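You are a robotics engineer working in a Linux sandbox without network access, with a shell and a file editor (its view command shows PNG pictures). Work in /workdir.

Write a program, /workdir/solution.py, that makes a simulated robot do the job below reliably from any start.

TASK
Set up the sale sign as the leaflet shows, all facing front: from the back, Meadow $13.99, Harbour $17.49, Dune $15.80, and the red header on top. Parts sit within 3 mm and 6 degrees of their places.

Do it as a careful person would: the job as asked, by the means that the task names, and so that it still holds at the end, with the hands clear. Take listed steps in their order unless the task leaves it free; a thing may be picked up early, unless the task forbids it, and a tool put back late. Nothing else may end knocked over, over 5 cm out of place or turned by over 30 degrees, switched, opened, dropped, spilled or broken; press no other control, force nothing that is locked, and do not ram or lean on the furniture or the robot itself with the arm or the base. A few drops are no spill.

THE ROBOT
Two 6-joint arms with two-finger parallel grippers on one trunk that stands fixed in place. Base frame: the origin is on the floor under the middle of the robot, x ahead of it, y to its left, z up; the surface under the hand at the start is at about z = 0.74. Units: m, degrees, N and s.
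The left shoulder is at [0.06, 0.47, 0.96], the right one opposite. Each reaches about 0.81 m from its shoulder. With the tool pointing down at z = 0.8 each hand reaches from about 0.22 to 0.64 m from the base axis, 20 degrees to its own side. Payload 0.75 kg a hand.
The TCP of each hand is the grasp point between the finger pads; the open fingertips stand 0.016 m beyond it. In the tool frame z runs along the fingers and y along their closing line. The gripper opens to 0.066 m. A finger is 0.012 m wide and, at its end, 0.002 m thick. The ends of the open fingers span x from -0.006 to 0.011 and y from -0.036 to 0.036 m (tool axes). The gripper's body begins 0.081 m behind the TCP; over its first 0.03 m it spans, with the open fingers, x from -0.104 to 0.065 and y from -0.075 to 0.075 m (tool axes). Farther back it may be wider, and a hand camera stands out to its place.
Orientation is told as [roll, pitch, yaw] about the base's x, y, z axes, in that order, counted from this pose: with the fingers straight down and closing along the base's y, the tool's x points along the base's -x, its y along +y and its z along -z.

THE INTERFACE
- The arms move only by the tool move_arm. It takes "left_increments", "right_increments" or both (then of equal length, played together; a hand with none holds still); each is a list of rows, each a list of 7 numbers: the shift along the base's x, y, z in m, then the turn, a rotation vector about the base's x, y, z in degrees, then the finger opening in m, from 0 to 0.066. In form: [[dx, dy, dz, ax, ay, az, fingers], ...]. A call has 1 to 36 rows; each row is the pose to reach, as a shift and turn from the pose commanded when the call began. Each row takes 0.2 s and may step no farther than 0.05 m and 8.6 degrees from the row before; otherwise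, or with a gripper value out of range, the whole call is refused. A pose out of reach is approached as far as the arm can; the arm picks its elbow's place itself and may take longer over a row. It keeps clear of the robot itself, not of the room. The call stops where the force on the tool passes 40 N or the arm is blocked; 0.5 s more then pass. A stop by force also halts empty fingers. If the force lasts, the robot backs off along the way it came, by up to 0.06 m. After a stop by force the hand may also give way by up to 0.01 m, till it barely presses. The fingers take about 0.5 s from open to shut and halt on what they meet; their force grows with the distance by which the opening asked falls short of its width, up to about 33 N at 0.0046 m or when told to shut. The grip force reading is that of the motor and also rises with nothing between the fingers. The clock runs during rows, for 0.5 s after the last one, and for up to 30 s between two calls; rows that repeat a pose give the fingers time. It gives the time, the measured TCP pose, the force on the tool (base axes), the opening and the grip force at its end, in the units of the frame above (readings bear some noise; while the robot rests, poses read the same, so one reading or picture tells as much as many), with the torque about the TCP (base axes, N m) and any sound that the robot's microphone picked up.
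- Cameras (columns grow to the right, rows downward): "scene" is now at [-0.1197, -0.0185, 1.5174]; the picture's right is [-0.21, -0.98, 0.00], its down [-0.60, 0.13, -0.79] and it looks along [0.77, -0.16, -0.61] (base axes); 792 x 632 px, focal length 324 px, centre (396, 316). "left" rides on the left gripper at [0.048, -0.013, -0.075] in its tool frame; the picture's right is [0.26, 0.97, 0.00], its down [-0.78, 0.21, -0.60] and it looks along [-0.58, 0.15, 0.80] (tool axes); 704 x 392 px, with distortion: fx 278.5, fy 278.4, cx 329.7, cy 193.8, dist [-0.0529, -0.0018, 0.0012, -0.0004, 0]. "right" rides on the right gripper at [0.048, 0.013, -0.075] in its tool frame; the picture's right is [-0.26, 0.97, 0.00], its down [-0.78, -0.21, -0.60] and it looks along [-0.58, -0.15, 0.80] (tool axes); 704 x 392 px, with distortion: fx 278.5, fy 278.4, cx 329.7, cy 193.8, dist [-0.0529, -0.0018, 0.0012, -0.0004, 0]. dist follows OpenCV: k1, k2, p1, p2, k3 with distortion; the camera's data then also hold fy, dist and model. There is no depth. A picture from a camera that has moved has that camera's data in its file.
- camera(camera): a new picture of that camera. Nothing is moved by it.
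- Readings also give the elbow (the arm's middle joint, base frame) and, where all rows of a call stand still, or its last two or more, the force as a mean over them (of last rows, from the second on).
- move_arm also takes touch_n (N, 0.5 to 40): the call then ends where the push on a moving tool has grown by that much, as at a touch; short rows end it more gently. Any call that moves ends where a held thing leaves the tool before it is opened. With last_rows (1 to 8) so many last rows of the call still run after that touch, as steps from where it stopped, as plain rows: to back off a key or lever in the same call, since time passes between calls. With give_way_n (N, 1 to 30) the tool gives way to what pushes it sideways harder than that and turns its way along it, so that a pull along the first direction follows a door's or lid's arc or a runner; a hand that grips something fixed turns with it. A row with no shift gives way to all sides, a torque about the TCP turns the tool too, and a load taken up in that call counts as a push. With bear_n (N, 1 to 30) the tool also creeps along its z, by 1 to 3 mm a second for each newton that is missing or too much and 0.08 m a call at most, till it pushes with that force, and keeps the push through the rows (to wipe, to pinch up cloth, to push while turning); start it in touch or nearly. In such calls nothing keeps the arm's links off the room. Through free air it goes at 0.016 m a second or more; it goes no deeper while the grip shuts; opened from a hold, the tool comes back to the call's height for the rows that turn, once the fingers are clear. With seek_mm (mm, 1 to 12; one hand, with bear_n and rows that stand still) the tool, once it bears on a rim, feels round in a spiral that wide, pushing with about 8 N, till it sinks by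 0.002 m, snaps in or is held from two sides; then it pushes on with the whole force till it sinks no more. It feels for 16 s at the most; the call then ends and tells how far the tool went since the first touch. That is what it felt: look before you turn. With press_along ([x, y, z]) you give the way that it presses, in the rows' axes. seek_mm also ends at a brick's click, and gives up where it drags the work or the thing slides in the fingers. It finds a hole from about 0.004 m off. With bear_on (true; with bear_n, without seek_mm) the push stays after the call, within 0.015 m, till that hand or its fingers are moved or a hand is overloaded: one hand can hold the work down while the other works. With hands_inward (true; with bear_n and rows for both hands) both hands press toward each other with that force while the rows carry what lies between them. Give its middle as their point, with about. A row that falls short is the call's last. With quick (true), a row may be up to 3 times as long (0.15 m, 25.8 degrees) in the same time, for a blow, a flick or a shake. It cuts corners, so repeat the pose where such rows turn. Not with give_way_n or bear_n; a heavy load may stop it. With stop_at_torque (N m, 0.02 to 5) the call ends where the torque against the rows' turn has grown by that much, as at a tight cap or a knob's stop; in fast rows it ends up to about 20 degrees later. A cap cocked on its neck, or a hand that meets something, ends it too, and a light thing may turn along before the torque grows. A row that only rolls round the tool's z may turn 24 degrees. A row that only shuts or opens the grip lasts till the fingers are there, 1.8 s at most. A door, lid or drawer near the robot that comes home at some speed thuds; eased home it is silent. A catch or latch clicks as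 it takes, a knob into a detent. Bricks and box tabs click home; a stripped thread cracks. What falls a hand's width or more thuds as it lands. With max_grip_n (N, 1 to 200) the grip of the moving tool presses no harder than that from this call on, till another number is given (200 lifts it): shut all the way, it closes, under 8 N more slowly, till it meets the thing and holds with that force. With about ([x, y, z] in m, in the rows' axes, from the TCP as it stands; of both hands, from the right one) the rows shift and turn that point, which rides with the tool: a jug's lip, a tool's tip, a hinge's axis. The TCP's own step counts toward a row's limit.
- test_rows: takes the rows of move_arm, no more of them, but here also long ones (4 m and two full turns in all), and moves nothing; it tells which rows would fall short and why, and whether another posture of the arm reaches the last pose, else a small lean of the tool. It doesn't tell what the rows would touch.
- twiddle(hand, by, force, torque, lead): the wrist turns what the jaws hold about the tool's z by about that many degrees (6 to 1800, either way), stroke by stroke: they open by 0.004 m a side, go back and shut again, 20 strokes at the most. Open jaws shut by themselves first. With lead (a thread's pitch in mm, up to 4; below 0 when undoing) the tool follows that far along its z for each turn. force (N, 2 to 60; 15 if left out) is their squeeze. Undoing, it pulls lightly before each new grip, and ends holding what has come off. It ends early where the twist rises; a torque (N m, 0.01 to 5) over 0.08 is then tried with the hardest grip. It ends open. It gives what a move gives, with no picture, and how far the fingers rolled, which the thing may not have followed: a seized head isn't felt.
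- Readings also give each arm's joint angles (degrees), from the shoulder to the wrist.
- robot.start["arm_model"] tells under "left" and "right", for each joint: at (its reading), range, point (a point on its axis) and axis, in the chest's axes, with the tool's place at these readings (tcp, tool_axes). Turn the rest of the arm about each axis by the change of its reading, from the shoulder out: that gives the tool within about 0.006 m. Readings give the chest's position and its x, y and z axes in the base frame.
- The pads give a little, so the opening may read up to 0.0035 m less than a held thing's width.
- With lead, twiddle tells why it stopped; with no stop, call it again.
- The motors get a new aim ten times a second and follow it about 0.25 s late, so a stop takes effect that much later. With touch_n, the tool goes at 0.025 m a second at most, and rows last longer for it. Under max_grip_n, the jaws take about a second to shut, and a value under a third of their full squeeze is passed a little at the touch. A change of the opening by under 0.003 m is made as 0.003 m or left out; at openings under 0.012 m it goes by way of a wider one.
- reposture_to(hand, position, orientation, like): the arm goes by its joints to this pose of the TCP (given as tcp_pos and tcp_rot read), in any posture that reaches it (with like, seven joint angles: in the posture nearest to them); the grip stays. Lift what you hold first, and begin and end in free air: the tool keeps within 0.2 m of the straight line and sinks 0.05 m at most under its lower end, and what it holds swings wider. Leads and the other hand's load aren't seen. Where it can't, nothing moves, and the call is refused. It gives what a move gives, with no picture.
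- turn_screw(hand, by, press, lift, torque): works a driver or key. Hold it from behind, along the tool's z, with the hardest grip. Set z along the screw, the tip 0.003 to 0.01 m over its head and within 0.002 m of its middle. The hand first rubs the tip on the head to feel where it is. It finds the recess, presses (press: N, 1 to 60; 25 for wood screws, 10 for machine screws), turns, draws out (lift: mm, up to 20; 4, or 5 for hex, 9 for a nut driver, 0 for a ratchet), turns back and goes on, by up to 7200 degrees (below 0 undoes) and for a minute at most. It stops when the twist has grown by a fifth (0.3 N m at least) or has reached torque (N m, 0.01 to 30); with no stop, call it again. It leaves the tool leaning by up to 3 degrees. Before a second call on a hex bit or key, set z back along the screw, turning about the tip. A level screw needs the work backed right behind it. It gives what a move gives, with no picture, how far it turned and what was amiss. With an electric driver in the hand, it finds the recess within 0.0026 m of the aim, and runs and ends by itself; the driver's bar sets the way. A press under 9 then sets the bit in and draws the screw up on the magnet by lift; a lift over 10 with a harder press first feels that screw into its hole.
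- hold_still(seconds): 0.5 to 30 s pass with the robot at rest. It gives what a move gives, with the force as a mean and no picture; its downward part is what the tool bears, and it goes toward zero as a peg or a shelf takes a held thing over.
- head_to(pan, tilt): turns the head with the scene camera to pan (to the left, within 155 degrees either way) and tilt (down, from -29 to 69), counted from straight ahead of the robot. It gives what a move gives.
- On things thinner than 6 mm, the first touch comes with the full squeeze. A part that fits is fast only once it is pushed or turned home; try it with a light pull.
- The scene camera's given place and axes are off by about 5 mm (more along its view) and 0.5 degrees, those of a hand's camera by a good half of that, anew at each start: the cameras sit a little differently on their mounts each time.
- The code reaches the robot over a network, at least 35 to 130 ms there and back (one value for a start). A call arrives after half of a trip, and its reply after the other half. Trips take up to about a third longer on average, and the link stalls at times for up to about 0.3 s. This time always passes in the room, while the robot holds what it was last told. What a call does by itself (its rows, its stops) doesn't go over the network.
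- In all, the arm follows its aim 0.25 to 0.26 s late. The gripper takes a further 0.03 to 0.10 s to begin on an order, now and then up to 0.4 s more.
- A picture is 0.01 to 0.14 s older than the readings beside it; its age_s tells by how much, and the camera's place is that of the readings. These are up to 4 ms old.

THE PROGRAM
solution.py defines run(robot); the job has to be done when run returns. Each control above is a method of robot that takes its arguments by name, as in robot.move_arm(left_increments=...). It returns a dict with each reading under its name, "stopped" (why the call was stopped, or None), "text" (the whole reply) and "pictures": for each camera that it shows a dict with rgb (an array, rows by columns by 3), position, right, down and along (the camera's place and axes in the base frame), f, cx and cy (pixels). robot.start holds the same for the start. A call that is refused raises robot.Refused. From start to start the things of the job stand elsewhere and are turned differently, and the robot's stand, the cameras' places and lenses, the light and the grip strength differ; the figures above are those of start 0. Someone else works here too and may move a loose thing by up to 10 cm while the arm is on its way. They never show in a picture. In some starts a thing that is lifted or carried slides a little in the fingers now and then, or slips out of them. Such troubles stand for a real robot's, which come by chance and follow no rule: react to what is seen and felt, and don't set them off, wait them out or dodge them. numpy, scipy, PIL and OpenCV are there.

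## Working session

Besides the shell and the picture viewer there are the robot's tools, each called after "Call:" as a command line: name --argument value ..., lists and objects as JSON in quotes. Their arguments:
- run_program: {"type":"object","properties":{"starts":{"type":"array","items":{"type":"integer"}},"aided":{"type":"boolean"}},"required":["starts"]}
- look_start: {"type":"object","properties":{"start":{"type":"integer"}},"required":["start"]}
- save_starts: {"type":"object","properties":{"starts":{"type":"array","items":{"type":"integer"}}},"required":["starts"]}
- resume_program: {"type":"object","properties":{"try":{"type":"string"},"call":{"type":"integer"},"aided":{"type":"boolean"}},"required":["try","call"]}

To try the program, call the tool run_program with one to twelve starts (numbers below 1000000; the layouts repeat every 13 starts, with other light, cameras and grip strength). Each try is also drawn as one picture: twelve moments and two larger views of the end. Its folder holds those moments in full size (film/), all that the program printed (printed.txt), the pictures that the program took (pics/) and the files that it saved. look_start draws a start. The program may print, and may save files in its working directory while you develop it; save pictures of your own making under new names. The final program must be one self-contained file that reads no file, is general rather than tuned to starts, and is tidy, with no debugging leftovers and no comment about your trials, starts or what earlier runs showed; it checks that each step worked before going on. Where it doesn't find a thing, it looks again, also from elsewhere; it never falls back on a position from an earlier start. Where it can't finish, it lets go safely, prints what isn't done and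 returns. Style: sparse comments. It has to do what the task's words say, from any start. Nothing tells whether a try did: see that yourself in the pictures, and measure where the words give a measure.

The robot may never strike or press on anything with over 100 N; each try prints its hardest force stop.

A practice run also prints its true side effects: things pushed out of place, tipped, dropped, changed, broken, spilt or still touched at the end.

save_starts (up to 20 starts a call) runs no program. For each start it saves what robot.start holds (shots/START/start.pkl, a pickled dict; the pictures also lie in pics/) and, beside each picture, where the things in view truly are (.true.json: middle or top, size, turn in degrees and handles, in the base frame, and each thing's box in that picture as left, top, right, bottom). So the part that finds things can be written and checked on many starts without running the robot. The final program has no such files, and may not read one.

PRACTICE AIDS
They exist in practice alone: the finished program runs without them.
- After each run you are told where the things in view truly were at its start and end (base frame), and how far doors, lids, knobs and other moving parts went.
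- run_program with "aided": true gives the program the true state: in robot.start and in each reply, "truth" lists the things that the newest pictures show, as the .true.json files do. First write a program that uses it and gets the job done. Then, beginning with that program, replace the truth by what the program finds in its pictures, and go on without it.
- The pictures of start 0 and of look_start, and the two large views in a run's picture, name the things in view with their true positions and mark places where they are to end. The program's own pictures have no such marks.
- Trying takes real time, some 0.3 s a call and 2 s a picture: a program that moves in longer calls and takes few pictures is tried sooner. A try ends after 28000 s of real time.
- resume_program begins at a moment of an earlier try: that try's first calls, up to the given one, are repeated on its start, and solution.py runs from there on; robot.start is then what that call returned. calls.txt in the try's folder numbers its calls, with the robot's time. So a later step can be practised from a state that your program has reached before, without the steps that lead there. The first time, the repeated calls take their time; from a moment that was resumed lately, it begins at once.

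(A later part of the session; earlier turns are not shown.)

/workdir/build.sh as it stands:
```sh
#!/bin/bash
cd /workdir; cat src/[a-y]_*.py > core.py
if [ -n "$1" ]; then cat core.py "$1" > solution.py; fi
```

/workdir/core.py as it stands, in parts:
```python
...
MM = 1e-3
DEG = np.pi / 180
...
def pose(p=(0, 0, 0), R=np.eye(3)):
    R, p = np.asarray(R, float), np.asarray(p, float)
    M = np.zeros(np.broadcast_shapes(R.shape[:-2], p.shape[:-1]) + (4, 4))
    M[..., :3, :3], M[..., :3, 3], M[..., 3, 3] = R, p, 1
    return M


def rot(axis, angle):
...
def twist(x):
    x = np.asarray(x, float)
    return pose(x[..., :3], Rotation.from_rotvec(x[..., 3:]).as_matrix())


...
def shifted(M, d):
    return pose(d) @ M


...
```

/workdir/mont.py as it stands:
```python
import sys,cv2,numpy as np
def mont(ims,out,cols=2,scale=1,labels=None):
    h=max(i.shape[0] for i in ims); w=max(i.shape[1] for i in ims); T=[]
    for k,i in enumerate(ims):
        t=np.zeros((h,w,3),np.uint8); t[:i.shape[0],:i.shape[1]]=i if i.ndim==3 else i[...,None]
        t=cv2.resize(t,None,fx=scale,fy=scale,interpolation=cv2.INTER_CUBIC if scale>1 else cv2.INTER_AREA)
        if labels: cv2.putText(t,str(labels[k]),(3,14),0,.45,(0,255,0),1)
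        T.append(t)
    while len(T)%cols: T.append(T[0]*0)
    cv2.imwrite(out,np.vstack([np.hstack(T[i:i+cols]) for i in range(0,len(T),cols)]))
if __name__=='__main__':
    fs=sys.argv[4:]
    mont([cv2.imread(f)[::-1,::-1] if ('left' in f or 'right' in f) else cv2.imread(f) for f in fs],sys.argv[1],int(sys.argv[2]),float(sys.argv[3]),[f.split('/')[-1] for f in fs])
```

View /workdir/start0/pics/000_scene.png

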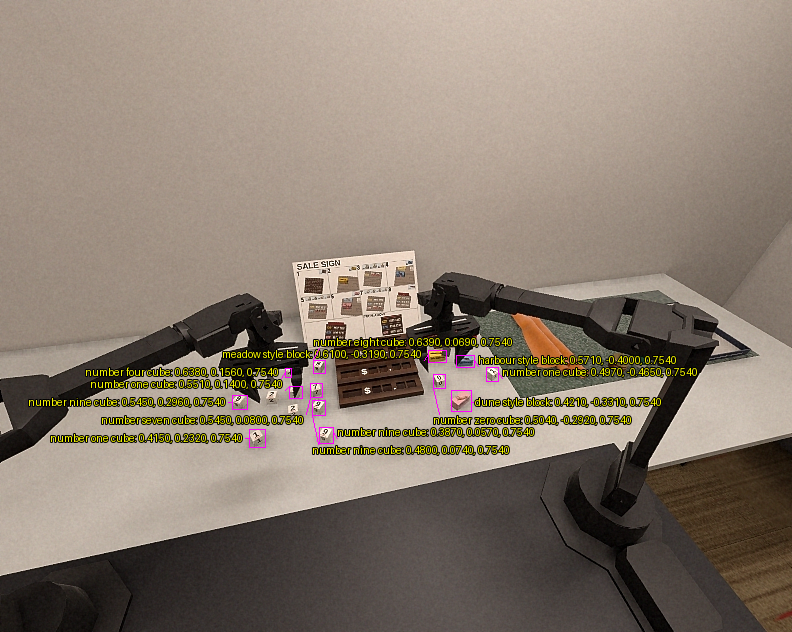

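```bash
cd /workdir; ls shots/0 shots/0/pics; python3 -c "
import json
d=json.load(open('shots/0/pics/000_scene.true.json')) if __import__('os').path.exists('shots/0/pics/000_scene.true.json') else None
print(json.dumps(d)[:3500])
"; cat t_sign.py; cat fing2.py
```

```text
shots/0:
pics
start.pkl

shots/0/pics:
000_left.json
000_left.png
000_left.true.json
000_right.json
000_right.png
000_right.true.json
000_scene.json
000_scene.png
000_scene.true.json
{"time_s": 0.0, "things": [{"name": "dune style block", "centre": [0.421, -0.331, 0.754], "size": [0.056, 0.026, 0.028], "yaw": -61.0, "tilt": 0, "foot_top_z": [0.74, 0.768], "box": [451, 390, 471, 411]}, {"name": "harbour style block", "centre": [0.571, -0.4, 0.754], "size": [0.056, 0.026, 0.028], "yaw": -98.0, "tilt": 0, "foot_top_z": [0.74, 0.768], "box": [456, 355, 474, 367]}, {"name": "meadow style block", "centre": [0.61, -0.319, 0.754], "size": [0.056, 0.026, 0.028], "yaw": -92.0, "tilt": 0, "foot_top_z": [0.74, 0.768], "box": [428, 350, 446, 362]}, {"name": "number one cube", "centre": [0.551, 0.14, 0.754], "size": [0.026, 0.026, 0.028], "yaw": -109.0, "tilt": 0, "foot_top_z": [0.74, 0.768], "box": [289, 386, 302, 398]}, {"name": "number five cube", "centre": [0.698, 0.146, 0.754], "size": [0.026, 0.026, 0.028], "yaw": -67.0, "tilt": 0, "foot_top_z": [0.74, 0.768]}, {"name": "number eight cube", "centre": [0.639, 0.069, 0.754], "size": [0.026, 0.026, 0.028], "yaw": -117.0, "tilt": 0, "foot_top_z": [0.74, 0.768], "box": [313, 360, 325, 373]}, {"name": "number zero cube", "centre": [0.504, -0.292, 0.754], "size": [0.026, 0.026, 0.028], "yaw": -84.0, "tilt": 0, "foot_top_z": [0.74, 0.768], "box": [433, 374, 445, 388]}, {"name": "number one cube", "centre": [0.497, -0.465, 0.754], "size": [0.026, 0.026, 0.028], "yaw":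 -65.0, "tilt": 0, "foot_top_z": [0.74, 0.768], "box": [486, 367, 498, 381]}, {"name": "number seven cube", "centre": [0.545, 0.08, 0.754], "size": [0.026, 0.026, 0.028], "yaw": -82.0, "tilt": 0, "foot_top_z": [0.74, 0.768], "box": [310, 383, 322, 397]}, {"name": "number four cube", "centre": [0.638, 0.156, 0.754], "size": [0.026, 0.026, 0.028], "yaw": -106.0, "tilt": 0, "foot_top_z": [0.74, 0.768], "box": [285, 368, 291, 377]}, {"name": "number nine cube", "centre": [0.387, 0.057, 0.754], "size": [0.026, 0.026, 0.028], "yaw": -120.0, "tilt": 0, "foot_top_z": [0.74, 0.768], "box": [319, 427, 333, 443]}, {"name": "number one cube", "centre": [0.415, 0.232, 0.754], "size": [0.026, 0.026, 0.028], "yaw": -61.0, "tilt": 0, "foot_top_z": [0.74, 0.768], "box": [249, 429, 265, 447]}, {"name": "number three cube", "centre": [0.615, 0.297, 0.754], "size": [0.026, 0.026, 0.028], "yaw": -89.0, "tilt": 0, "foot_top_z": [0.74, 0.768]}, {"name": "number nine cube", "centre": [0.48, 0.074, 0.754], "size": [0.026, 0.026, 0.028], "yaw": -124.0, "tilt": 0, "foot_top_z": [0.74, 0.768], "box": [312, 400, 325, 415]}, {"name": "number nine cube", "centre": [0.545, 0.296, 0.754], "size": [0.026, 0.026, 0.028], "yaw": -120.0, "tilt": 0, "foot_top_z": [0.74, 0.768], "box": [232, 395, 247, 409]}, {"name": "sale header", "centre": [0.677, -0.386, 0.781], "size": [0.2, 0.006, 0.07], "yaw": -95.0, "tilt": 0, "foot_top_z": [0.746, 0.816]}]}
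from core import *
import pickle,time,ik
from lib0 import rpy
from mont import mont
np.set_printoptions(precision=2,suppress=True,linewidth=200)
X,mm,_=pickle.load(open('fing.pkl','rb')); MOUNT={'left':X['left']@twist(mm[0]),'right':X['right']@twist(mm[1])}
ST=Stand(); S=pose((.472,-.104,.74)); out=[]; ims=[]; print(len(ST.edge),len(ST.shades[0][1]))
def draw(pic,model,K,screens=()):
    im=(255*(np.clip(pic.rgb[...,::-1],0,255)/255)**.6).astype('u1').copy(); uv=pic.project(apply(K,model.edge))
    for u in uv[~unseen(model,model.edge,inv(K)[:3,3],screens)&(sample(pic.free,uv)>.9)]: im[int(u[1]+.5),int(u[0]+.5)]=(0,255,0)
    return im[::-1,::-1]
for f in 'abc':
  for i,l in enumerate(pickle.load(open(f'log_{f}.pkl','rb'))):
    if l['cam']!='right' or l['tag'] in('finger','side'): continue
    r=l['read']; pic=Picture(l['pic']); tool=pic.told@inv(X['right']); cam=tool@MOUNT['right']
    for V in (BLADE,ROOT):
        for F in fingers(V,r['right_finger_gap']): pic.hide(apply(inv(MOUNT['right']),F))
    K=inv(cam)@S; t=time.time()
    cov=moved_cov(spread(10,3),inv(tool@pose((0,0,-.2)))@S)
    fit=locate(pic,ST,K,cov,tries=4); true=S@inv(fit.K)@inv(MOUNT['right']); d=np.r_[(true[:3,3]-tool[:3,3])*1e3,untwist(true@inv(tool))[3:]/DEG]
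    print(f,i,l['tag'],tool[:3,3],'%.2f %d %.2fs'%(fit.support,fit.count,time.time()-t),d,r['right_joint angles'] if l['tag']=='' else '')
    out.append((f,i,l['tag'],tool,true,fit,r))
    if f=='a' : ims.append(draw(pic,ST,fit.K))
pickle.dump(out,open('true.pkl','wb')); mont(ims[1:9],'v/a.png',2)
from vis0 import *
from lib0 import rpy
from mont import mont
np.set_printoptions(precision=2,suppress=True,linewidth=200)
L=pickle.load(open('log_b.pkl','rb'))
Xs={'left':[],'right':[]}; V=[]
for s in range(13):
    d=pickle.load(open(f'shots/{s}/start.pkl','rb'))
    for h in Xs:
        Xs[h].append(inv(T(rpy(*d[h+'_tcp_rot']),d[h+'_tcp_pos']))@campose(d['pictures'][h])); V.append((h,d['pictures'][h],.0659,len(V)))
for h in Xs: print(h,'\n',np.mean(Xs[h],0)[:3]*1000, np.std(Xs[h],0)[:3,3]*1000)
X={h:T(Rot.from_matrix(np.array(v)[:,:3,:3]).mean().as_matrix(),np.mean(v,0)[:3,3]) for h,v in Xs.items()}
for i in (1,2,3,5): V.append(('right',L[i]['pic'],L[i]['read']['right_finger_gap'],1))
# vertices: A inner, A outer, B, base of -x edge, outer knee
v0=np.array([[10.9,.1,12.7],[10.9,.8,12.7],[2.3,0,10.9],[-12,6.5,-45],[22.1,22,-42.5]])*1e-3
E=[(0,2,.15,.85),(2,3,.04,.6),(1,4,.05,.55)]
def samples(v,g):
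    P=[];D=[];pol=[]
    for s in (1,-1):
        w=v*[1,s,1]+[0,s*g/2,0]
        for k,(a,b,t0,t1) in enumerate(E):
            t=np.linspace(t0,t1,6 if k==0 else 14); P.append(w[a]+t[:,None]*(w[b]-w[a])); D.append(np.tile((w[b]-w[a])/np.linalg.norm(w[b]-w[a]),(len(t),1))); pol+=[s*(1 if k<2 else -1)]*len(t)
    return np.vstack(P),np.vstack(D),np.array(pol,float)
m=np.zeros((26,6)); v=v0.copy()
for r in (14,10,6,4,3,2):
    obs=[]
    for h,p,g,j in V:
        P,D,pol=samples(v,g); C=inv(X[h]@tw(m[j])); u=proj(p,ap(C,P)); t=proj(p,ap(C,P+D*1e-4))-u; t/=np.linalg.norm(t,axis=1)[:,None]
        img=cv2.GaussianBlur(p['rgb'].astype('f4').mean(2),(0,0),.7); o,b,n=peaks(img,u,t,r,pol); obs.append((u+n*o[:,None],n,np.clip(b/15,0,1)))
    def res(x):
        v=x[:15].reshape(5,3); m=x[15:].reshape(-1,6); R=[((v-v0)*[200,200,200]).ravel(),(m/([.003]*3+[.005]*3)).ravel()*.5,[(v[0,1]-v[2,1])*1e4,(v[0,2]-v[1,2])*1e4,(v[0,0]-v[1,0])*1e4,v[0,1]*3e3]]
        for (h,p,g,j),(q,n,w) in zip(V,obs): R.append(((proj(p,ap(inv(X[h]@tw(m[j])),samples(v,g)[0]))-q)*n).sum(1)*w)
        return np.concatenate(R)
    o=least_squares(res,np.r_[v.ravel(),m.ravel()],loss='cauchy',f_scale=r/5,max_nfev=6,x_scale=1e-3); v=o.x[:15].reshape(5,3); m=o.x[15:].reshape(-1,6); print(r,np.median(np.abs(o.fun)))
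print(v*1e3); mm=np.array([np.r_[X[V[j][0]][:3,:3]@m[j,:3]*1e3,m[j,3:]*57.3] for j in range(26)]); print(mm[:4],mm.mean(0),mm.std(0))
ims=[]
for h,p,g,j in [V[i] for i in (2,15,27,29)]:
    im=(255*(p['rgb'][...,::-1]/255)**.6).astype('u1').copy()
    for u in proj(p,ap(inv(X[h]@tw(m[j])),samples(v,g)[0])): cv2.circle(im,tuple(u.round().astype(int)),1,(0,255,0),-1)
    ims.append(im)
mont(ims,'v/a.png',2); pickle.dump((X,m,v),open('fing.pkl','wb'))
```

```bash
cd /workdir; cat > exp_lib.py <<'EOF'
import pickle
np.set_printoptions(precision=2,suppress=True,linewidth=200)
R0=np.diag([-1.,1,-1])
def rpy(*a): return Rotation.from_euler('xyz',a,degrees=True).as_matrix()@R0
class X:
    def __init__(s,robot):
        s.r=robot; s.last=robot.start; s.log=[]; s.gap={'left':.066,'right':.066}
        s.E={'right':twist(np.r_[-3.5*MM,4.5*MM,3.5*MM,2.3*DEG,-.3*DEG,-3.1*DEG]),'left':np.eye(4)}
    def read(s,h): return pose(s.last[h+'_tcp_pos'],rpy(*s.last[h+'_tcp_rot']))
    def true(s,h): return s.read(h)@s.E[h]
    def by(s,h,d=(0,0,0),w=(0,0,0),gap=None,step=.035,astep=7,rep=1,**k):
        if gap is not None: s.gap[h]=gap
        d=np.array(d,float); w=np.array(w,float)
        n=max(1,int(np.ceil(max(norm(d)/step,norm(w)/astep))))
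        rows=[[*(d*i/n),*(w*i/n),s.gap[h]] for i in range(1,n+1)]; rows+=[rows[-1]]*rep
        s.last=s.r.move_arm(**{h+'_increments':[[float(x) for x in r] for r in rows]},**k)
        if k or s.last['stopped']: print('TEXT',[l for l in s.last['text'].split('\n') if not l.startswith(('left','right','chest','head'))])
        s.say(h)
    def say(s,h):
        T=s.true(h); print('  t',s.last['time_s'],T[:3,3]*1e3,Rotation.from_matrix(T[:3,:3]@R0).as_euler('xyz',degrees=True),'F',s.last[h+'_force'],'gap',s.last[h+'_finger_gap'],s.last[h+'_grasp_force'],s.last[h+'_joint angles'])
    def to(s,h,T,n=1,tol=1,gain=1,**k):
        for i in range(n):
            C=s.true(h); d=T[:3,3]-C[:3,3]; w=Rotation.from_matrix(T[:3,:3]@C[:3,:3].T).as_rotvec(degrees=True)
            if i and norm(d)<tol*MM and norm(w)<1: break
            g=gain if i else 1
            s.by(h,d*g,w*g,**k)
    def shot(s,c,tag=''):
        r=s.r.camera(camera=c); p=r['pictures'][c]
        s.log.append(dict(cam=c,tag=tag,pic=p,read={k:v for k,v in s.last.items() if k not in('pictures','text')},truth=r.get('truth')))
        return r
    def see(s,c,name,near=None):
        r=s.shot(c,name)
        for t in r.get('truth') or []:
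            if name in t['name']: print('   TRUTH',t['name'],t['centre'],t['yaw'],t['tilt'])
    def save(s): pickle.dump(s.log,open('log.pkl','wb'))
EOF
cat > e1.py <<'EOF'
def run(robot):
    b=X(robot); h='right'
    b.to('left',pose([.3,.4,1.0],rpy(0,0,0)))
    G=pose((.504,-.292,.758),rpy(0,0,6))@pose((-.0049,0,-.0155))
    b.to(h,shifted(G,(0,0,.08)),2,gap=.05); b.see(h,'zero')
    b.to(h,shifted(G,(0,0,.03)),3); b.see(h,'zero')
    b.to(h,G,3); b.see(h,'zero')
    b.by(h,gap=0,rep=0); b.see(h,'zero')
    b.by(h,(0,0,.07)); b.see(h,'zero')
    P=pose((.472+.0332,-.104-.0942,.759+.018),rpy(0,0,0))@pose((-.0049,0,-.0155))
    b.to(h,shifted(P,(0,0,.03)),2); b.see(h,'zero')
    b.to(h,shifted(P,(0.002,0.002,.008)),4); b.see(h,'zero')
    b.by(h,rep=3,bear_n=6,seek_mm=5,press_along=[0,0,-1]); b.see(h,'zero')
    b.by(h,gap=.034,rep=0); b.see(h,'zero')
    b.by(h,(0,0,.05)); b.see(h,'zero')
    b.save()
EOF
./build.sh; cat core.py exp_lib.py e1.py > solution.py
```

```text
(no output)
```

Call:
run_program --starts '[0]' --aided true

```text
start 0: the program ran to its end; ended at 38 s after 29 calls; force stops 0; side effects: none; picture: runs/007_start0/film.png
truly, at the start (base frame, m): dune style block middle [0.421, -0.331, 0.754], turned -61.0 degrees; harbour style block middle [0.571, -0.4, 0.754], turned -98.0 degrees; meadow style block middle [0.61, -0.319, 0.754], turned -92.0 degrees; number one cube middle [0.551, 0.14, 0.754], turned -109.0 degrees; number five cube middle [0.698, 0.146, 0.754], turned -67.0 degrees; number eight cube middle [0.639, 0.069, 0.754], turned -117.0 degrees; number zero cube middle [0.504, -0.292, 0.754], turned -84.0 degrees; number one cube middle [0.497, -0.465, 0.754], turned -65.0 degrees; number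 seven cube middle [0.545, 0.08, 0.754], turned -82.0 degrees; number four cube middle [0.638, 0.156, 0.754], turned -106.0 degrees; number nine cube middle [0.387, 0.057, 0.754], turned -120.0 degrees; number one cube middle [0.415, 0.232, 0.754], turned -61.0 degrees; number three cube middle [0.615, 0.297, 0.754], turned -89.0 degrees; number nine cube middle [0.48, 0.074, 0.754], turned -124.0 degrees; number nine cube middle [0.545, 0.296, 0.754], turned -120.0 degrees; sale header middle [0.677, -0.386, 0.781], turned -95.0 degrees
truly, at the end (base frame, m): dune style block middle [0.421, -0.331, 0.754], turned -61.0 degrees; harbour style block middle [0.571, -0.4, 0.754], turned -98.0 degrees; meadow style block middle [0.61, -0.319, 0.754], turned -92.0 degrees; number one cube middle [0.551, 0.14, 0.754], turned -109.0 degrees; number five cube middle [0.698, 0.146, 0.754], turned -67.0 degrees; number eight cube middle [0.639, 0.069, 0.754], turned -117.0 degrees; number zero cube middle [0.515, -0.199, 0.776], turned -83.0 degrees; number one cube middle [0.497, -0.465, 0.754], turned -65.0 degrees; number seven cube middle [0.545, 0.08, 0.754], turned -82.0 degrees; number four cube middle [0.638, 0.156, 0.754], turned -106.0 degrees; number nine cube middle [0.387, 0.057, 0.754], turned -120.0 degrees; number one cube middle [0.415, 0.232, 0.754], turned -61.0 degrees; number three cube middle [0.615, 0.297, 0.754], turned -89.0 degrees; number nine cube middle [0.48, 0.074, 0.754], turned -124.0 degrees; number nine cube middle [0.545, 0.296, 0.754], turned -120.0 degrees; sale header middle [0.677, -0.386, 0.781], turned -95.0 degrees
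   -0.26  6.09] F [2.3, 1.4, 2.8] gap 0.0499 0.1 [20.3, 36.0, 0.0, 86.4, 2.7, 57.1, 15.8]
  t 9.0 [ 508.22 -292.29  802.24] [-0.08  0.14  6.09] F [3.4, 1.3, 2.9] gap 0.0499 0.2 [20.3, 36.0, 0.0, 86.8, 2.7, 57.1, 15.8]
   TRUTH number zero cube [0.504, -0.292, 0.754] -84.0 0
  t 10.1 [ 508.93 -292.11  775.44] [-0.18  0.15  5.99] F [1.9, 1.4, 3.4] gap 0.0499 0.0 [20.3, 39.1, 0.0, 87.0, 2.7, 53.8, 15.8]
  t 11.1 [ 509.45 -291.4   772.87] [ 0.01 -0.06  5.89] F [3.8, 0.4, 3.5] gap 0.0499 0.0 [20.3, 39.3, 0.0, 87.2, 2.8, 53.1, 15.8]
   TRUTH number zero cube [0.504, -0.292, 0.754] -84.0 0
  t 12.4 [ 508.05 -290.29  772.18] [0.32 0.12 5.79] F [1.6, 0.6, 6.6] gap 0.025 32.9 [20.4, 39.4, 0.0, 87.4, 3.3, 53.0, 15.7]
   TRUTH number zero cube [0.505, -0.296, 0.754] -84.0 0
  t 13.7 [ 500.79 -293.15  817.55] [-0.44  2.77  5.8 ] F [-1.9, -0.7, -5.2] gap 0.025 32.9 [20.4, 34.8, 0.0, 85.6, 2.9, 62.1, 16.2]
   TRUTH number zero cube [0.497, -0.3, 0.8] -84.0 3
  t 15.2 [ 515.94 -197.25  841.51] [ 0.31 -1.88 -0.11] F [-11.5, -7.6, -0.7] gap 0.025 32.6 [30.1, 39.5, 0.0, 71.9, 1.7, 65.9, 32.6]
  t 16.3 [ 512.89 -196.36  828.14] [ 0.15 -1.07 -0.11] F [3.9, 1.1, 3.0] gap 0.025 33.3 [30.3, 40.7, 0.0, 72.3, 1.8, 65.1, 32.7]
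   TRUTH number zero cube [0.511, -0.203, 0.81] -90.0 2
  t 17.4 [ 510.29 -194.94  800.45] [0.02 0.24 0.29] F [3.5, 1.8, 1.8] gap 0.025 33.0 [30.3, 43.7, 0.0, 72.4, 2.6, 63.2, 32.0]
  t 18.4 [ 510.71 -194.75  800.06] [0.12 0.13 0.09] F [2.4, 1.3, 2.6] gap 0.025 32.7 [30.3, 43.7, 0.0, 72.5, 2.6, 63.0, 32.2]
  t 19.4 [ 511.42 -196.86  798.65] [ 0.02  0.24 -0.11] F [-0.7, 0.5, 2.1] gap 0.025 33.1 [30.1, 43.9, 0.0, 72.5, 2.6, 63.0, 32.2]
  t 20.4 [ 512.13 -196.97  798.65] [-0.09  0.04 -0.11] F [2.0, 0.5, 1.6] gap 0.025 33.0 [30.1, 43.9, 0.0, 72.5, 2.4, 62.8, 32.2]
   TRUTH number zero cube [0.509, -0.204, 0.78] -90.0 1
TEXT ['time_s: 35.0', 'the right tool went since the first touch: [0.0054, 0.0084, -0.0001]']
  t 35.0 [ 519.84 -187.16  794.1 ] [ 0.29 -0.28  1.29] F [-9.2, -2.2, 7.9] gap 0.025 33.2 [30.5, 46.3, 0.0, 68.7, 2.6, 63.7, 31.1]
   TRUTH number zero cube [0.517, -0.194, 0.776] -88.0 1
  t 36.4 [ 522.04 -191.06  790.49] [ 0.19 -0.27  1.29] F [3.2, 1.5, 2.6] gap 0.0339 0.2 [30.1, 46.7, 0.0, 68.8, 2.4, 63.3, 30.8]
   TRUTH number zero cube [0.518, -0.194, 0.776] -88.0 0
  t 37.8 [ 514.18 -195.96  812.41] [-1.37  2.32  1.3 ] F [-2.9, -1.0, -5.5] gap 0.0339 0.1 [30.1, 45.0, 0.0, 67.4, 2.2, 69.4, 31.1]
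   TRUTH number zero cube [0.515, -0.199, 0.776] -83.0 0
```

```bash
cd /workdir; ls runs/007_start0/pics | head -30; python3 mont.py v/a.png 2 1 $(ls runs/007_start0/pics/*right.png | sed -n '2,11p')
```

```text
000_left.json
000_left.png
000_right.json
000_right.png
000_scene.json
000_scene.png
005_right.json
005_right.png
009_right.json
009_right.png
013_right.json
013_right.png
015_right.json
015_right.png
017_right.json
017_right.png
021_right.json
021_right.png
026_right.json
026_right.png
029_right.json
029_right.png
031_right.json
031_right.png
033_right.json
033_right.png
```

View /workdir/v/a.png

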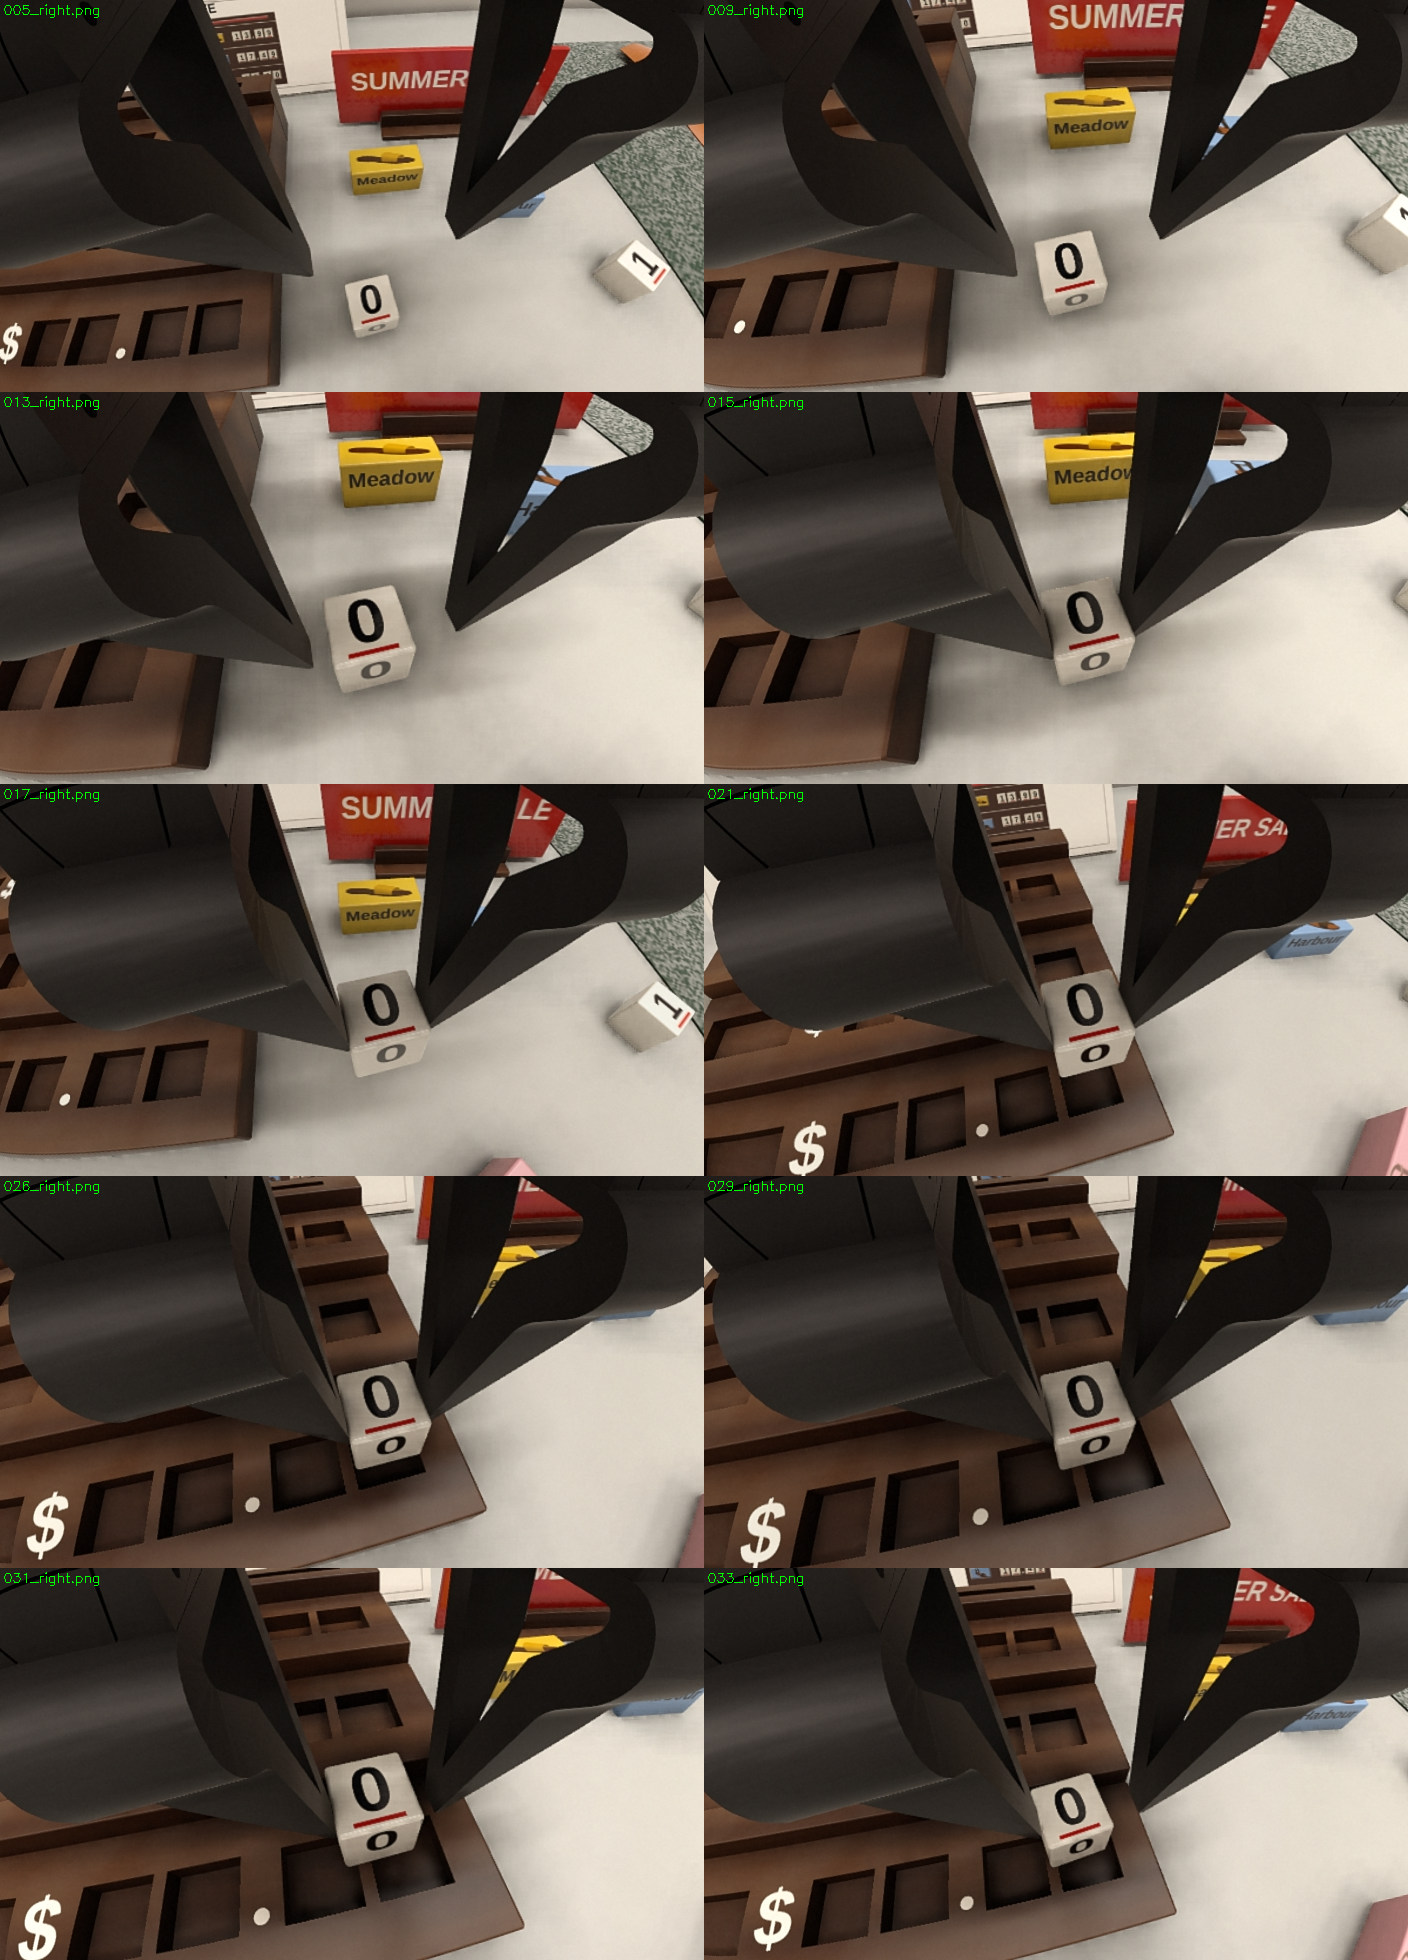

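```bash
cd /workdir; cat > src/c_kin.py <<'EOF'


# ---------------------------------------------------------------- the arms' geometry

SHOULDER = {"left": np.array([0.06, 0.47, 0.96]), "right": np.array([0.06, -0.47, 0.96])}
UPPER, FOREARM, HAND = np.array([0.05955, 0, 0.3]), 0.3, 0.1998
JOINT_AXES = (2, 1, 1, 0, 1, 0)
DOWN = np.diag([-1., 1, -1])


def chain(hand, q):
    """The frames of the six joints, and the tool's pose."""
    links = (SHOULDER[hand], (0, 0, 0), UPPER, (FOREARM, 0, 0), (0, 0, 0), (0, 0, 0))
    frames, M = [], np.eye(4)
    for j, (axis, link) in enumerate(zip(JOINT_AXES, links)):
        M = M @ pose(link, rot(axis, q[..., j]))
        frames.append(M)
    return frames, M @ pose((HAND, 0, 0), rot(1, np.pi / 2))


def forward(hand, q):
    return chain(hand, q)[1]


def jacobian(hand, q):
    frames, tool = chain(hand, q)
    axes = np.array([M[:3, axis] for M, axis in zip(frames, JOINT_AXES)])
    return np.c_[np.cross(axes, tool[:3, 3] - np.array(frames)[:, :3, 3]), axes].T


def wrist_reach(hand, T):
    return norm(T[..., :3, 3] - T[..., :3, 2] * HAND - SHOULDER[hand], axis=-1)


def joints(hand, T):
    w = T[..., :3, 3] - T[..., :3, 2] * HAND - SHOULDER[hand]
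    upper, kink = norm(UPPER), np.arctan2(UPPER[0], UPPER[2])
    bend = np.arccos(np.clip(((w * w).sum(-1) - upper ** 2 - FOREARM ** 2) / (2 * upper * FOREARM), -1, 1))
    waist = np.arctan2(w[..., 1], w[..., 0])
    shoulder = (np.arctan2(np.hypot(w[..., 0], w[..., 1]), w[..., 2]) - kink
                - np.arctan2(FOREARM * np.sin(bend), upper + FOREARM * np.cos(bend)))
    elbow = bend + kink - np.pi / 2
    M = np.swapaxes(rot(2, waist) @ rot(1, shoulder + elbow), -1, -2) @ T[..., :3, :3] @ rot(1, -np.pi / 2)
    return np.stack([waist, shoulder, elbow, np.arctan2(M[..., 1, 0], -M[..., 2, 0]),
                     np.arccos(np.clip(M[..., 0, 0], -1, 1)), np.arctan2(M[..., 0, 1], M[..., 0, 2])], -1)
EOF
cat > e2.py <<'EOF'
def run(robot):
    rng=np.random.default_rng(1); log=[]; last=robot.start
    def keep(r,h): return {k:v for k,v in r.items() if k.startswith(h) or k in('time_s','stopped','chest position','chest axes')}
    for h,s in (('right',1),('left',-1)):
        log.append((h,'start',None,keep(last,h)))
        C=pose((.4,-.3*s,.95),rpy(0,0,0))
        last=robot.reposture_to(hand=h,position=list(C[:3,3]),orientation=[0,0,0]); print(last['text'])
        log.append((h,'rep',C,keep(last,h)))
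        def go(T,tag,rep=1,n=None):
            nonlocal C,last
            d=T[:3,3]-C[:3,3]; w=Rotation.from_matrix(T[:3,:3]@C[:3,:3].T).as_rotvec(degrees=True)
            n=n or max(1,int(np.ceil(max(norm(d)/.035,norm(w)/7))))
            rows=[[*(d*i/n),*(w*i/n),.04] for i in range(1,n+1)]; rows+=[rows[-1]]*rep
            last=robot.move_arm(**{h+'_increments':[[float(x) for x in r] for r in rows]}); C=T
            if last['stopped']: print(last['text'])
            log.append((h,tag,C,keep(last,h)))
        for k in range(9):
            while True:
                T=pose((rng.uniform(.33,.64),s*rng.uniform(-.4,.05),rng.uniform(.87,.93)),rpy(rng.uniform(-10,10),rng.uniform(-45,5),s*rng.uniform(-10,40)))
                if wrist_reach(h,T)<.592 and joints(h,T)[4]>25*DEG: break
            go(T,'big'); q0=joints(h,T); go(T,'still',rep=2)
            for i in range(3):
                sg=rng.choice([-1,1],6); q=q0+sg*np.array([1.5,2.5,2,2.5,2.5,2.5])*DEG
                go(forward(h,q),'mid',n=3)
                for m in range(2):
                    q=q+sg*rng.uniform(.1,.8,6)*DEG; go(forward(h,q),'small',n=2)
        go(pose((.3,-.4*s,1.),rpy(0,0,0)),'big')
    pickle.dump(log,open('fr.pkl','wb'))
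EOF
./build.sh; cat core.py exp_lib.py e2.py > solution.py
```

```text
(no output)
```

Call:
run_program --starts '[0,1,7]' --aided true

```text
start 0: the program ran to its end; ended at 276 s after 202 calls; force stops 0; side effects: none; picture: runs/008_start0/film.png
truly, at the start (base frame, m): dune style block middle [0.421, -0.331, 0.754], turned -61.0 degrees; harbour style block middle [0.571, -0.4, 0.754], turned -98.0 degrees; meadow style block middle [0.61, -0.319, 0.754], turned -92.0 degrees; number one cube middle [0.551, 0.14, 0.754], turned -109.0 degrees; number five cube middle [0.698, 0.146, 0.754], turned -67.0 degrees; number eight cube middle [0.639, 0.069, 0.754], turned -117.0 degrees; number zero cube middle [0.504, -0.292, 0.754], turned -84.0 degrees; number one cube middle [0.497, -0.465, 0.754], turned -65.0 degrees; number seven cube middle [0.545, 0.08, 0.754], turned -82.0 degrees; number four cube middle [0.638, 0.156, 0.754], turned -106.0 degrees; number nine cube middle [0.387, 0.057, 0.754], turned -120.0 degrees; number one cube middle [0.415, 0.232, 0.754], turned -61.0 degrees; number three cube middle [0.615, 0.297, 0.754], turned -89.0 degrees; number nine cube middle [0.48, 0.074, 0.754], turned -124.0 degrees; number nine cube middle [0.545, 0.296, 0.754], turned -120.0 degrees; sale header middle [0.677, -0.386, 0.781], turned -95.0 degrees
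truly, at the end (base frame, m): dune style block middle [0.421, -0.331, 0.754], turned -61.0 degrees; harbour style block middle [0.571, -0.4, 0.754], turned -98.0 degrees; meadow style block middle [0.61, -0.319, 0.754], turned -92.0 degrees; number one cube middle [0.551, 0.14, 0.754], turned -109.0 degrees; number five cube middle [0.698, 0.146, 0.754], turned -67.0 degrees; number eight cube middle [0.639, 0.069, 0.754], turned -117.0 degrees; number zero cube middle [0.504, -0.292, 0.754], turned -84.0 degrees; number one cube middle [0.497, -0.465, 0.754], turned -65.0 degrees; number seven cube middle [0.545, 0.08, 0.754], turned -82.0 degrees; number four cube middle [0.638, 0.156, 0.754], turned -106.0 degrees; number nine cube middle [0.387, 0.057, 0.754], turned -120.0 degrees; number one cube middle [0.415, 0.232, 0.754], turned -61.0 degrees; number three cube middle [0.615, 0.297, 0.754], turned -89.0 degrees; number nine cube middle [0.48, 0.074, 0.754], turned -124.0 degrees; number nine cube middle [0.545, 0.296, 0.754], turned -120.0 degrees; sale header middle [0.677, -0.386, 0.781], turned -95.0 degrees
time_s: 1.1
left_tcp_pos: [0.3317, 0.123, 1.0122]
left_tcp_rot: [0.4, 0.5, 0.1]
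left_force: [3.1, -3.7, 3.2]
left_moment: [0.21, 0.11, 0.01]
left_finger_gap: 0.0659
left_grasp_force: 0.0
left_joint angles: [51.9, 16.8, 0.0, 76.7, 0.2, 87.2, 51.9]
left_elbow: [0.1491, 0.3569, 1.2301]
right_tcp_pos: [0.3988, -0.2982, 0.9507]
right_tcp_rot: [0.0, 0.1, 0.2]
right_force: [2.1, 0.6, 4.0]
right_moment: [-0.06, 0.23, -0.08]
right_finger_gap: 0.0659
right_grasp_force: 0.0
right_joint angles: [26.9, 7.3, 0.0, 102.1, 0.1, 70.7, 26.6]
right_elbow: [0.147, -0.426, 1.2499]
chest position: [-0.0001, -0.0, 0.96]
chest axes: [[1.0, 0.0, 0.0], [0.0, 1.0, 0.0], [0.0, 0.0, 1.0]]
head pan, tilt: [-12.0, 37.8]
time_s: 140.4
left_tcp_pos: [0.3996, 0.2985, 0.9378]
left_tcp_rot: [0.9, 2.0, 0.0]
left_force: [9.2, -5.6, 1.6]
left_moment: [0.14, 0.19, 0.01]
left_finger_gap: 0.0659
left_grasp_force: 0.0
left_joint angles: [26.7, 9.5, 0.0, 101.8, 0.1, 70.9, 26.6]
left_elbow: [0.157, 0.421, 1.246]
right_tcp_pos: [0.2998, -0.3984, 0.9956]
right_tcp_rot: [-0.4, 1.1, 0.1]
right_force: [6.1, 3.3, -1.1]
right_moment: [-0.02, -0.24, 0.04]
right_finger_gap: 0.04
right_grasp_force: 0.1
right_joint angles: [16.7, -18.3, 0.0, 121.5, -0.1, 78.1, 16.6]
right_elbow: [0.0238, -0.4809, 1.2629]
chest position: [-0.0001, -0.0, 0.96]
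chest axes: [[1.0, 0.0001, 0.0], [-0.0001, 1.0, 0.0], [0.0, 0.0, 1.0]]
head pan, tilt: [-12.0, 37.8]

start 1: the program ran to its end; ended at 274 s after 202 calls; force stops 0; side effects: none; picture: runs/008_start1/film.png
truly, at the start (base frame, m): dune style block middle [0.434, -0.341, 0.754], turned -97.0 degrees; harbour style block middle [0.577, -0.417, 0.754], turned -101.0 degrees; meadow style block middle [0.597, -0.342, 0.754], turned -91.0 degrees; number one cube middle [0.659, 0.16, 0.754], turned -103.0 degrees; number five cube middle [0.675, 0.096, 0.754], turned -70.0 degrees; number eight cube middle [0.609, 0.051, 0.754], turned -92.0 degrees; number zero cube middle [0.545, -0.273, 0.754], turned -66.0 degrees; number one cube middle [0.353, -0.384, 0.754], turned -104.0 degrees; number seven cube middle [0.415, -0.033, 0.754], turned -97.0 degrees; number four cube middle [0.562, 0.144, 0.754], turned -96.0 degrees; number nine cube middle [0.426, 0.025, 0.754], turned -125.0 degrees; number one cube middle [0.444, 0.267, 0.754], turned -126.0 degrees; number three cube middle [0.601, 0.254, 0.754], turned -126.0 degrees; number nine cube middle [0.425, 0.177, 0.754], turned -62.0 degrees; number nine cube middle [0.664, 0.307, 0.754], turned -97.0 degrees; sale header middle [0.696, -0.377, 0.781], turned -58.0 degrees
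truly, at the end (base frame, m): dune style block middle [0.434, -0.341, 0.754], turned -97.0 degrees; harbour style block middle [0.577, -0.417, 0.754], turned -101.0 degrees; meadow style block middle [0.597, -0.342, 0.754], turned -91.0 degrees; number one cube middle [0.659, 0.16, 0.754], turned -103.0 degrees; number five cube middle [0.675, 0.096, 0.754], turned -70.0 degrees; number eight cube middle [0.609, 0.051, 0.754], turned -92.0 degrees; number zero cube middle [0.545, -0.273, 0.754], turned -66.0 degrees; number one cube middle [0.353, -0.384, 0.754], turned -104.0 degrees; number seven cube middle [0.415, -0.033, 0.754], turned -97.0 degrees; number four cube middle [0.562, 0.144, 0.754], turned -96.0 degrees; number nine cube middle [0.426, 0.025, 0.754], turned -125.0 degrees; number one cube middle [0.444, 0.267, 0.754], turned -126.0 degrees; number three cube middle [0.601, 0.254, 0.754], turned -126.0 degrees; number nine cube middle [0.425, 0.177, 0.754], turned -62.0 degrees; number nine cube middle [0.664, 0.307, 0.754], turned -97.0 degrees; sale header middle [0.696, -0.377, 0.781], turned -58.0 degrees
time_s: 1.2
left_tcp_pos: [0.355, 0.679, 0.9882]
left_tcp_rot: [-1.3, 1.8, 0.0]
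left_force: [-3.3, -2.5, -1.4]
left_moment: [0.17, -0.18, 0.0]
left_finger_gap: 0.0659
left_grasp_force: 0.0
left_joint angles: [-35.3, 3.4, 0.0, 99.7, 0.0, 79.1, -35.3]
left_elbow: [0.1231, 0.515, 1.2561]
right_tcp_pos: [0.3988, -0.2989, 0.9372]
right_tcp_rot: [-0.7, 2.0, 0.1]
right_force: [7.9, 5.3, 0.0]
right_moment: [-0.04, 0.18, -0.03]
right_finger_gap: 0.0659
right_grasp_force: 0.0
right_joint angles: [26.7, 9.4, 0.0, 102.0, 0.3, 70.7, 26.4]
right_elbow: [0.1558, -0.422, 1.246]
chest position: [-0.0, 0.0001, 0.9601]
chest axes: [[1.0, 0.0, 0.0], [0.0, 1.0, 0.0], [0.0, 0.0, 1.0]]
head pan, tilt: [-10.0, 45.0]
time_s: 139.8
left_tcp_pos: [0.4003, 0.302, 0.9493]
left_tcp_rot: [0.3, 0.5, 0.1]
left_force: [1.2, -0.2, 3.6]
left_moment: [0.11, 0.19, -0.05]
left_finger_gap: 0.0659
left_grasp_force: 0.1
left_joint angles: [26.3, 7.6, 0.0, 101.9, 0.0, 71.1, 26.3]
left_elbow: [0.149, 0.426, 1.2491]
right_tcp_pos: [0.3028, -0.4004, 0.9943]
right_tcp_rot: [-0.2, 1.1, 0.1]
right_force: [4.1, 2.2, -0.1]
right_moment: [0.02, -0.16, -0.02]
right_finger_gap: 0.04
right_grasp_force: 0.0
right_joint angles: [16.0, -17.9, 0.0, 121.3, 0.1, 77.8, 15.8]
right_elbow: [0.0258, -0.4801, 1.2638]
chest position: [-0.0, 0.0001, 0.9601]
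chest axes: [[1.0, 0.0, 0.0], [0.0, 1.0, 0.0], [0.0, 0.0, 1.0]]
head pan, tilt: [-10.0, 45.0]

start 7: the program ran to its end; ended at 265 s after 202 calls; force stops 0; side effects: none; picture: runs/008_start7/film.png
truly, at the start (base frame, m): dune style block middle [0.443, -0.303, 0.754], turned -92.0 degrees; harbour style block middle [0.529, -0.423, 0.754], turned -98.0 degrees; meadow style block middle [0.602, -0.361, 0.754], turned -77.0 degrees; number one cube middle [0.413, 0.063, 0.754], turned -109.0 degrees; number five cube middle [0.674, 0.238, 0.754], turned -51.0 degrees; number eight cube middle [0.67, 0.094, 0.754], turned -76.0 degrees; number zero cube middle [0.536, -0.324, 0.754], turned -105.0 degrees; number one cube middle [0.428, -0.409, 0.754], turned -103.0 degrees; number seven cube middle [0.543, 0.059, 0.754], turned -103.0 degrees; number four cube middle [0.654, 0.172, 0.754], turned -96.0 degrees; number nine cube middle [0.562, 0.145, 0.754], turned -118.0 degrees; number one cube middle [0.565, 0.312, 0.754], turned -80.0 degrees; number three cube middle [0.617, 0.308, 0.754], turned -80.0 degrees; number nine cube middle [0.459, 0.219, 0.754], turned -83.0 degrees; number nine cube middle [0.594, 0.213, 0.754], turned -87.0 degrees; sale header middle [0.701, -0.373, 0.781], turned -84.0 degrees
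truly, at the end (base frame, m): dune style block middle [0.443, -0.303, 0.754], turned -92.0 degrees; harbour style block middle [0.529, -0.423, 0.754], turned -98.0 degrees; meadow style block middle [0.602, -0.361, 0.754], turned -77.0 degrees; number one cube middle [0.413, 0.063, 0.754], turned -109.0 degrees; number five cube middle [0.674, 0.238, 0.754], turned -51.0 degrees; number eight cube middle [0.67, 0.094, 0.754], turned -76.0 degrees; number zero cube middle [0.536, -0.324, 0.754], turned -105.0 degrees; number one cube middle [0.428, -0.409, 0.754], turned -103.0 degrees; number seven cube middle [0.543, 0.059, 0.754], turned -103.0 degrees; number four cube middle [0.654, 0.172, 0.754], turned -96.0 degrees; number nine cube middle [0.562, 0.145, 0.754], turned -118.0 degrees; number one cube middle [0.565, 0.312, 0.754], turned -80.0 degrees; number three cube middle [0.617, 0.308, 0.754], turned -80.0 degrees; number nine cube middle [0.459, 0.219, 0.754], turned -83.0 degrees; number nine cube middle [0.594, 0.213, 0.754], turned -87.0 degrees; sale header middle [0.701, -0.373, 0.781], turned -84.0 degrees
time_s: 1.1
left_tcp_pos: [0.2778, 0.084, 1.0882]
left_tcp_rot: [0.6, 0.4, -0.1]
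left_force: [2.5, -4.8, 4.0]
left_moment: [0.18, 0.21, -0.02]
left_finger_gap: 0.0659
left_grasp_force: 0.1
left_joint angles: [60.6, 18.6, 0.0, 59.4, 0.1, 102.8, 60.5]
left_elbow: [0.135, 0.3369, 1.225]
right_tcp_pos: [0.3992, -0.2995, 0.9373]
right_tcp_rot: [-1.0, 1.7, 0.1]
right_force: [9.8, 6.0, 0.1]
right_moment: [-0.08, 0.24, -0.02]
right_finger_gap: 0.0659
right_grasp_force: 0.1
right_joint angles: [26.8, 9.3, 0.0, 102.1, -0.1, 70.7, 26.7]
right_elbow: [0.1561, -0.4221, 1.2459]
chest position: [-0.0, -0.0002, 0.96]
chest axes: [[1.0, 0.0, 0.0], [0.0, 1.0, 0.0], [0.0, 0.0, 1.0]]
head pan, tilt: [-12.0, 55.4]
time_s: 135.4
left_tcp_pos: [0.3989, 0.2994, 0.9377]
left_tcp_rot: [1.1, 2.1, 0.0]
left_force: [8.7, -5.1, 1.1]
left_moment: [0.12, 0.26, 0.0]
left_finger_gap: 0.0659
left_grasp_force: 0.0
left_joint angles: [26.8, 9.5, 0.0, 101.8, -0.1, 71.2, 26.7]
left_elbow: [0.1571, 0.421, 1.246]
right_tcp_pos: [0.3013, -0.4003, 0.9965]
right_tcp_rot: [-0.2, 1.1, 0.3]
right_force: [7.7, 1.8, 0.0]
right_moment: [0.1, -0.25, 0.01]
right_finger_gap: 0.04
right_grasp_force: 0.1
right_joint angles: [16.0, -18.2, 0.0, 121.2, 0.1, 78.1, 15.7]
right_elbow: [0.0241, -0.4801, 1.2638]
chest position: [-0.0, -0.0002, 0.96]
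chest axes: [[1.0, 0.0, 0.0], [0.0, 1.0, 0.0], [0.0, 0.0, 1.0]]
head pan, tilt: [-12.0, 55.4]
```

```bash
cd /workdir; ls runs; head -30 runs/008_start0/printed.txt
```

```text
002_start3
003_start0
004_start0
005_start0
006_start0
007_start0
008_start0
008_start1
008_start7
time_s: 1.1
left_tcp_pos: [0.3317, 0.123, 1.0122]
left_tcp_rot: [0.4, 0.5, 0.1]
left_force: [3.1, -3.7, 3.2]
left_moment: [0.21, 0.11, 0.01]
left_finger_gap: 0.0659
left_grasp_force: 0.0
left_joint angles: [51.9, 16.8, 0.0, 76.7, 0.2, 87.2, 51.9]
left_elbow: [0.1491, 0.3569, 1.2301]
right_tcp_pos: [0.3988, -0.2982, 0.9507]
right_tcp_rot: [0.0, 0.1, 0.2]
right_force: [2.1, 0.6, 4.0]
right_moment: [-0.06, 0.23, -0.08]
right_finger_gap: 0.0659
right_grasp_force: 0.0
right_joint angles: [26.9, 7.3, 0.0, 102.1, 0.1, 70.7, 26.6]
right_elbow: [0.147, -0.426, 1.2499]
chest position: [-0.0001, -0.0, 0.96]
chest axes: [[1.0, 0.0, 0.0], [0.0, 1.0, 0.0], [0.0, 0.0, 1.0]]
head pan, tilt: [-12.0, 37.8]
time_s: 140.4
left_tcp_pos: [0.3996, 0.2985, 0.9378]
left_tcp_rot: [0.9, 2.0, 0.0]
left_force: [9.2, -5.6, 1.6]
left_moment: [0.14, 0.19, 0.01]
left_finger_gap: 0.0659
left_grasp_force: 0.0
left_joint angles: [26.7, 9.5, 0.0, 101.8, 0.1, 70.9, 26.6]
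left_elbow: [0.157, 0.421, 1.246]
right_tcp_pos: [0.2998, -0.3984, 0.9956]
```

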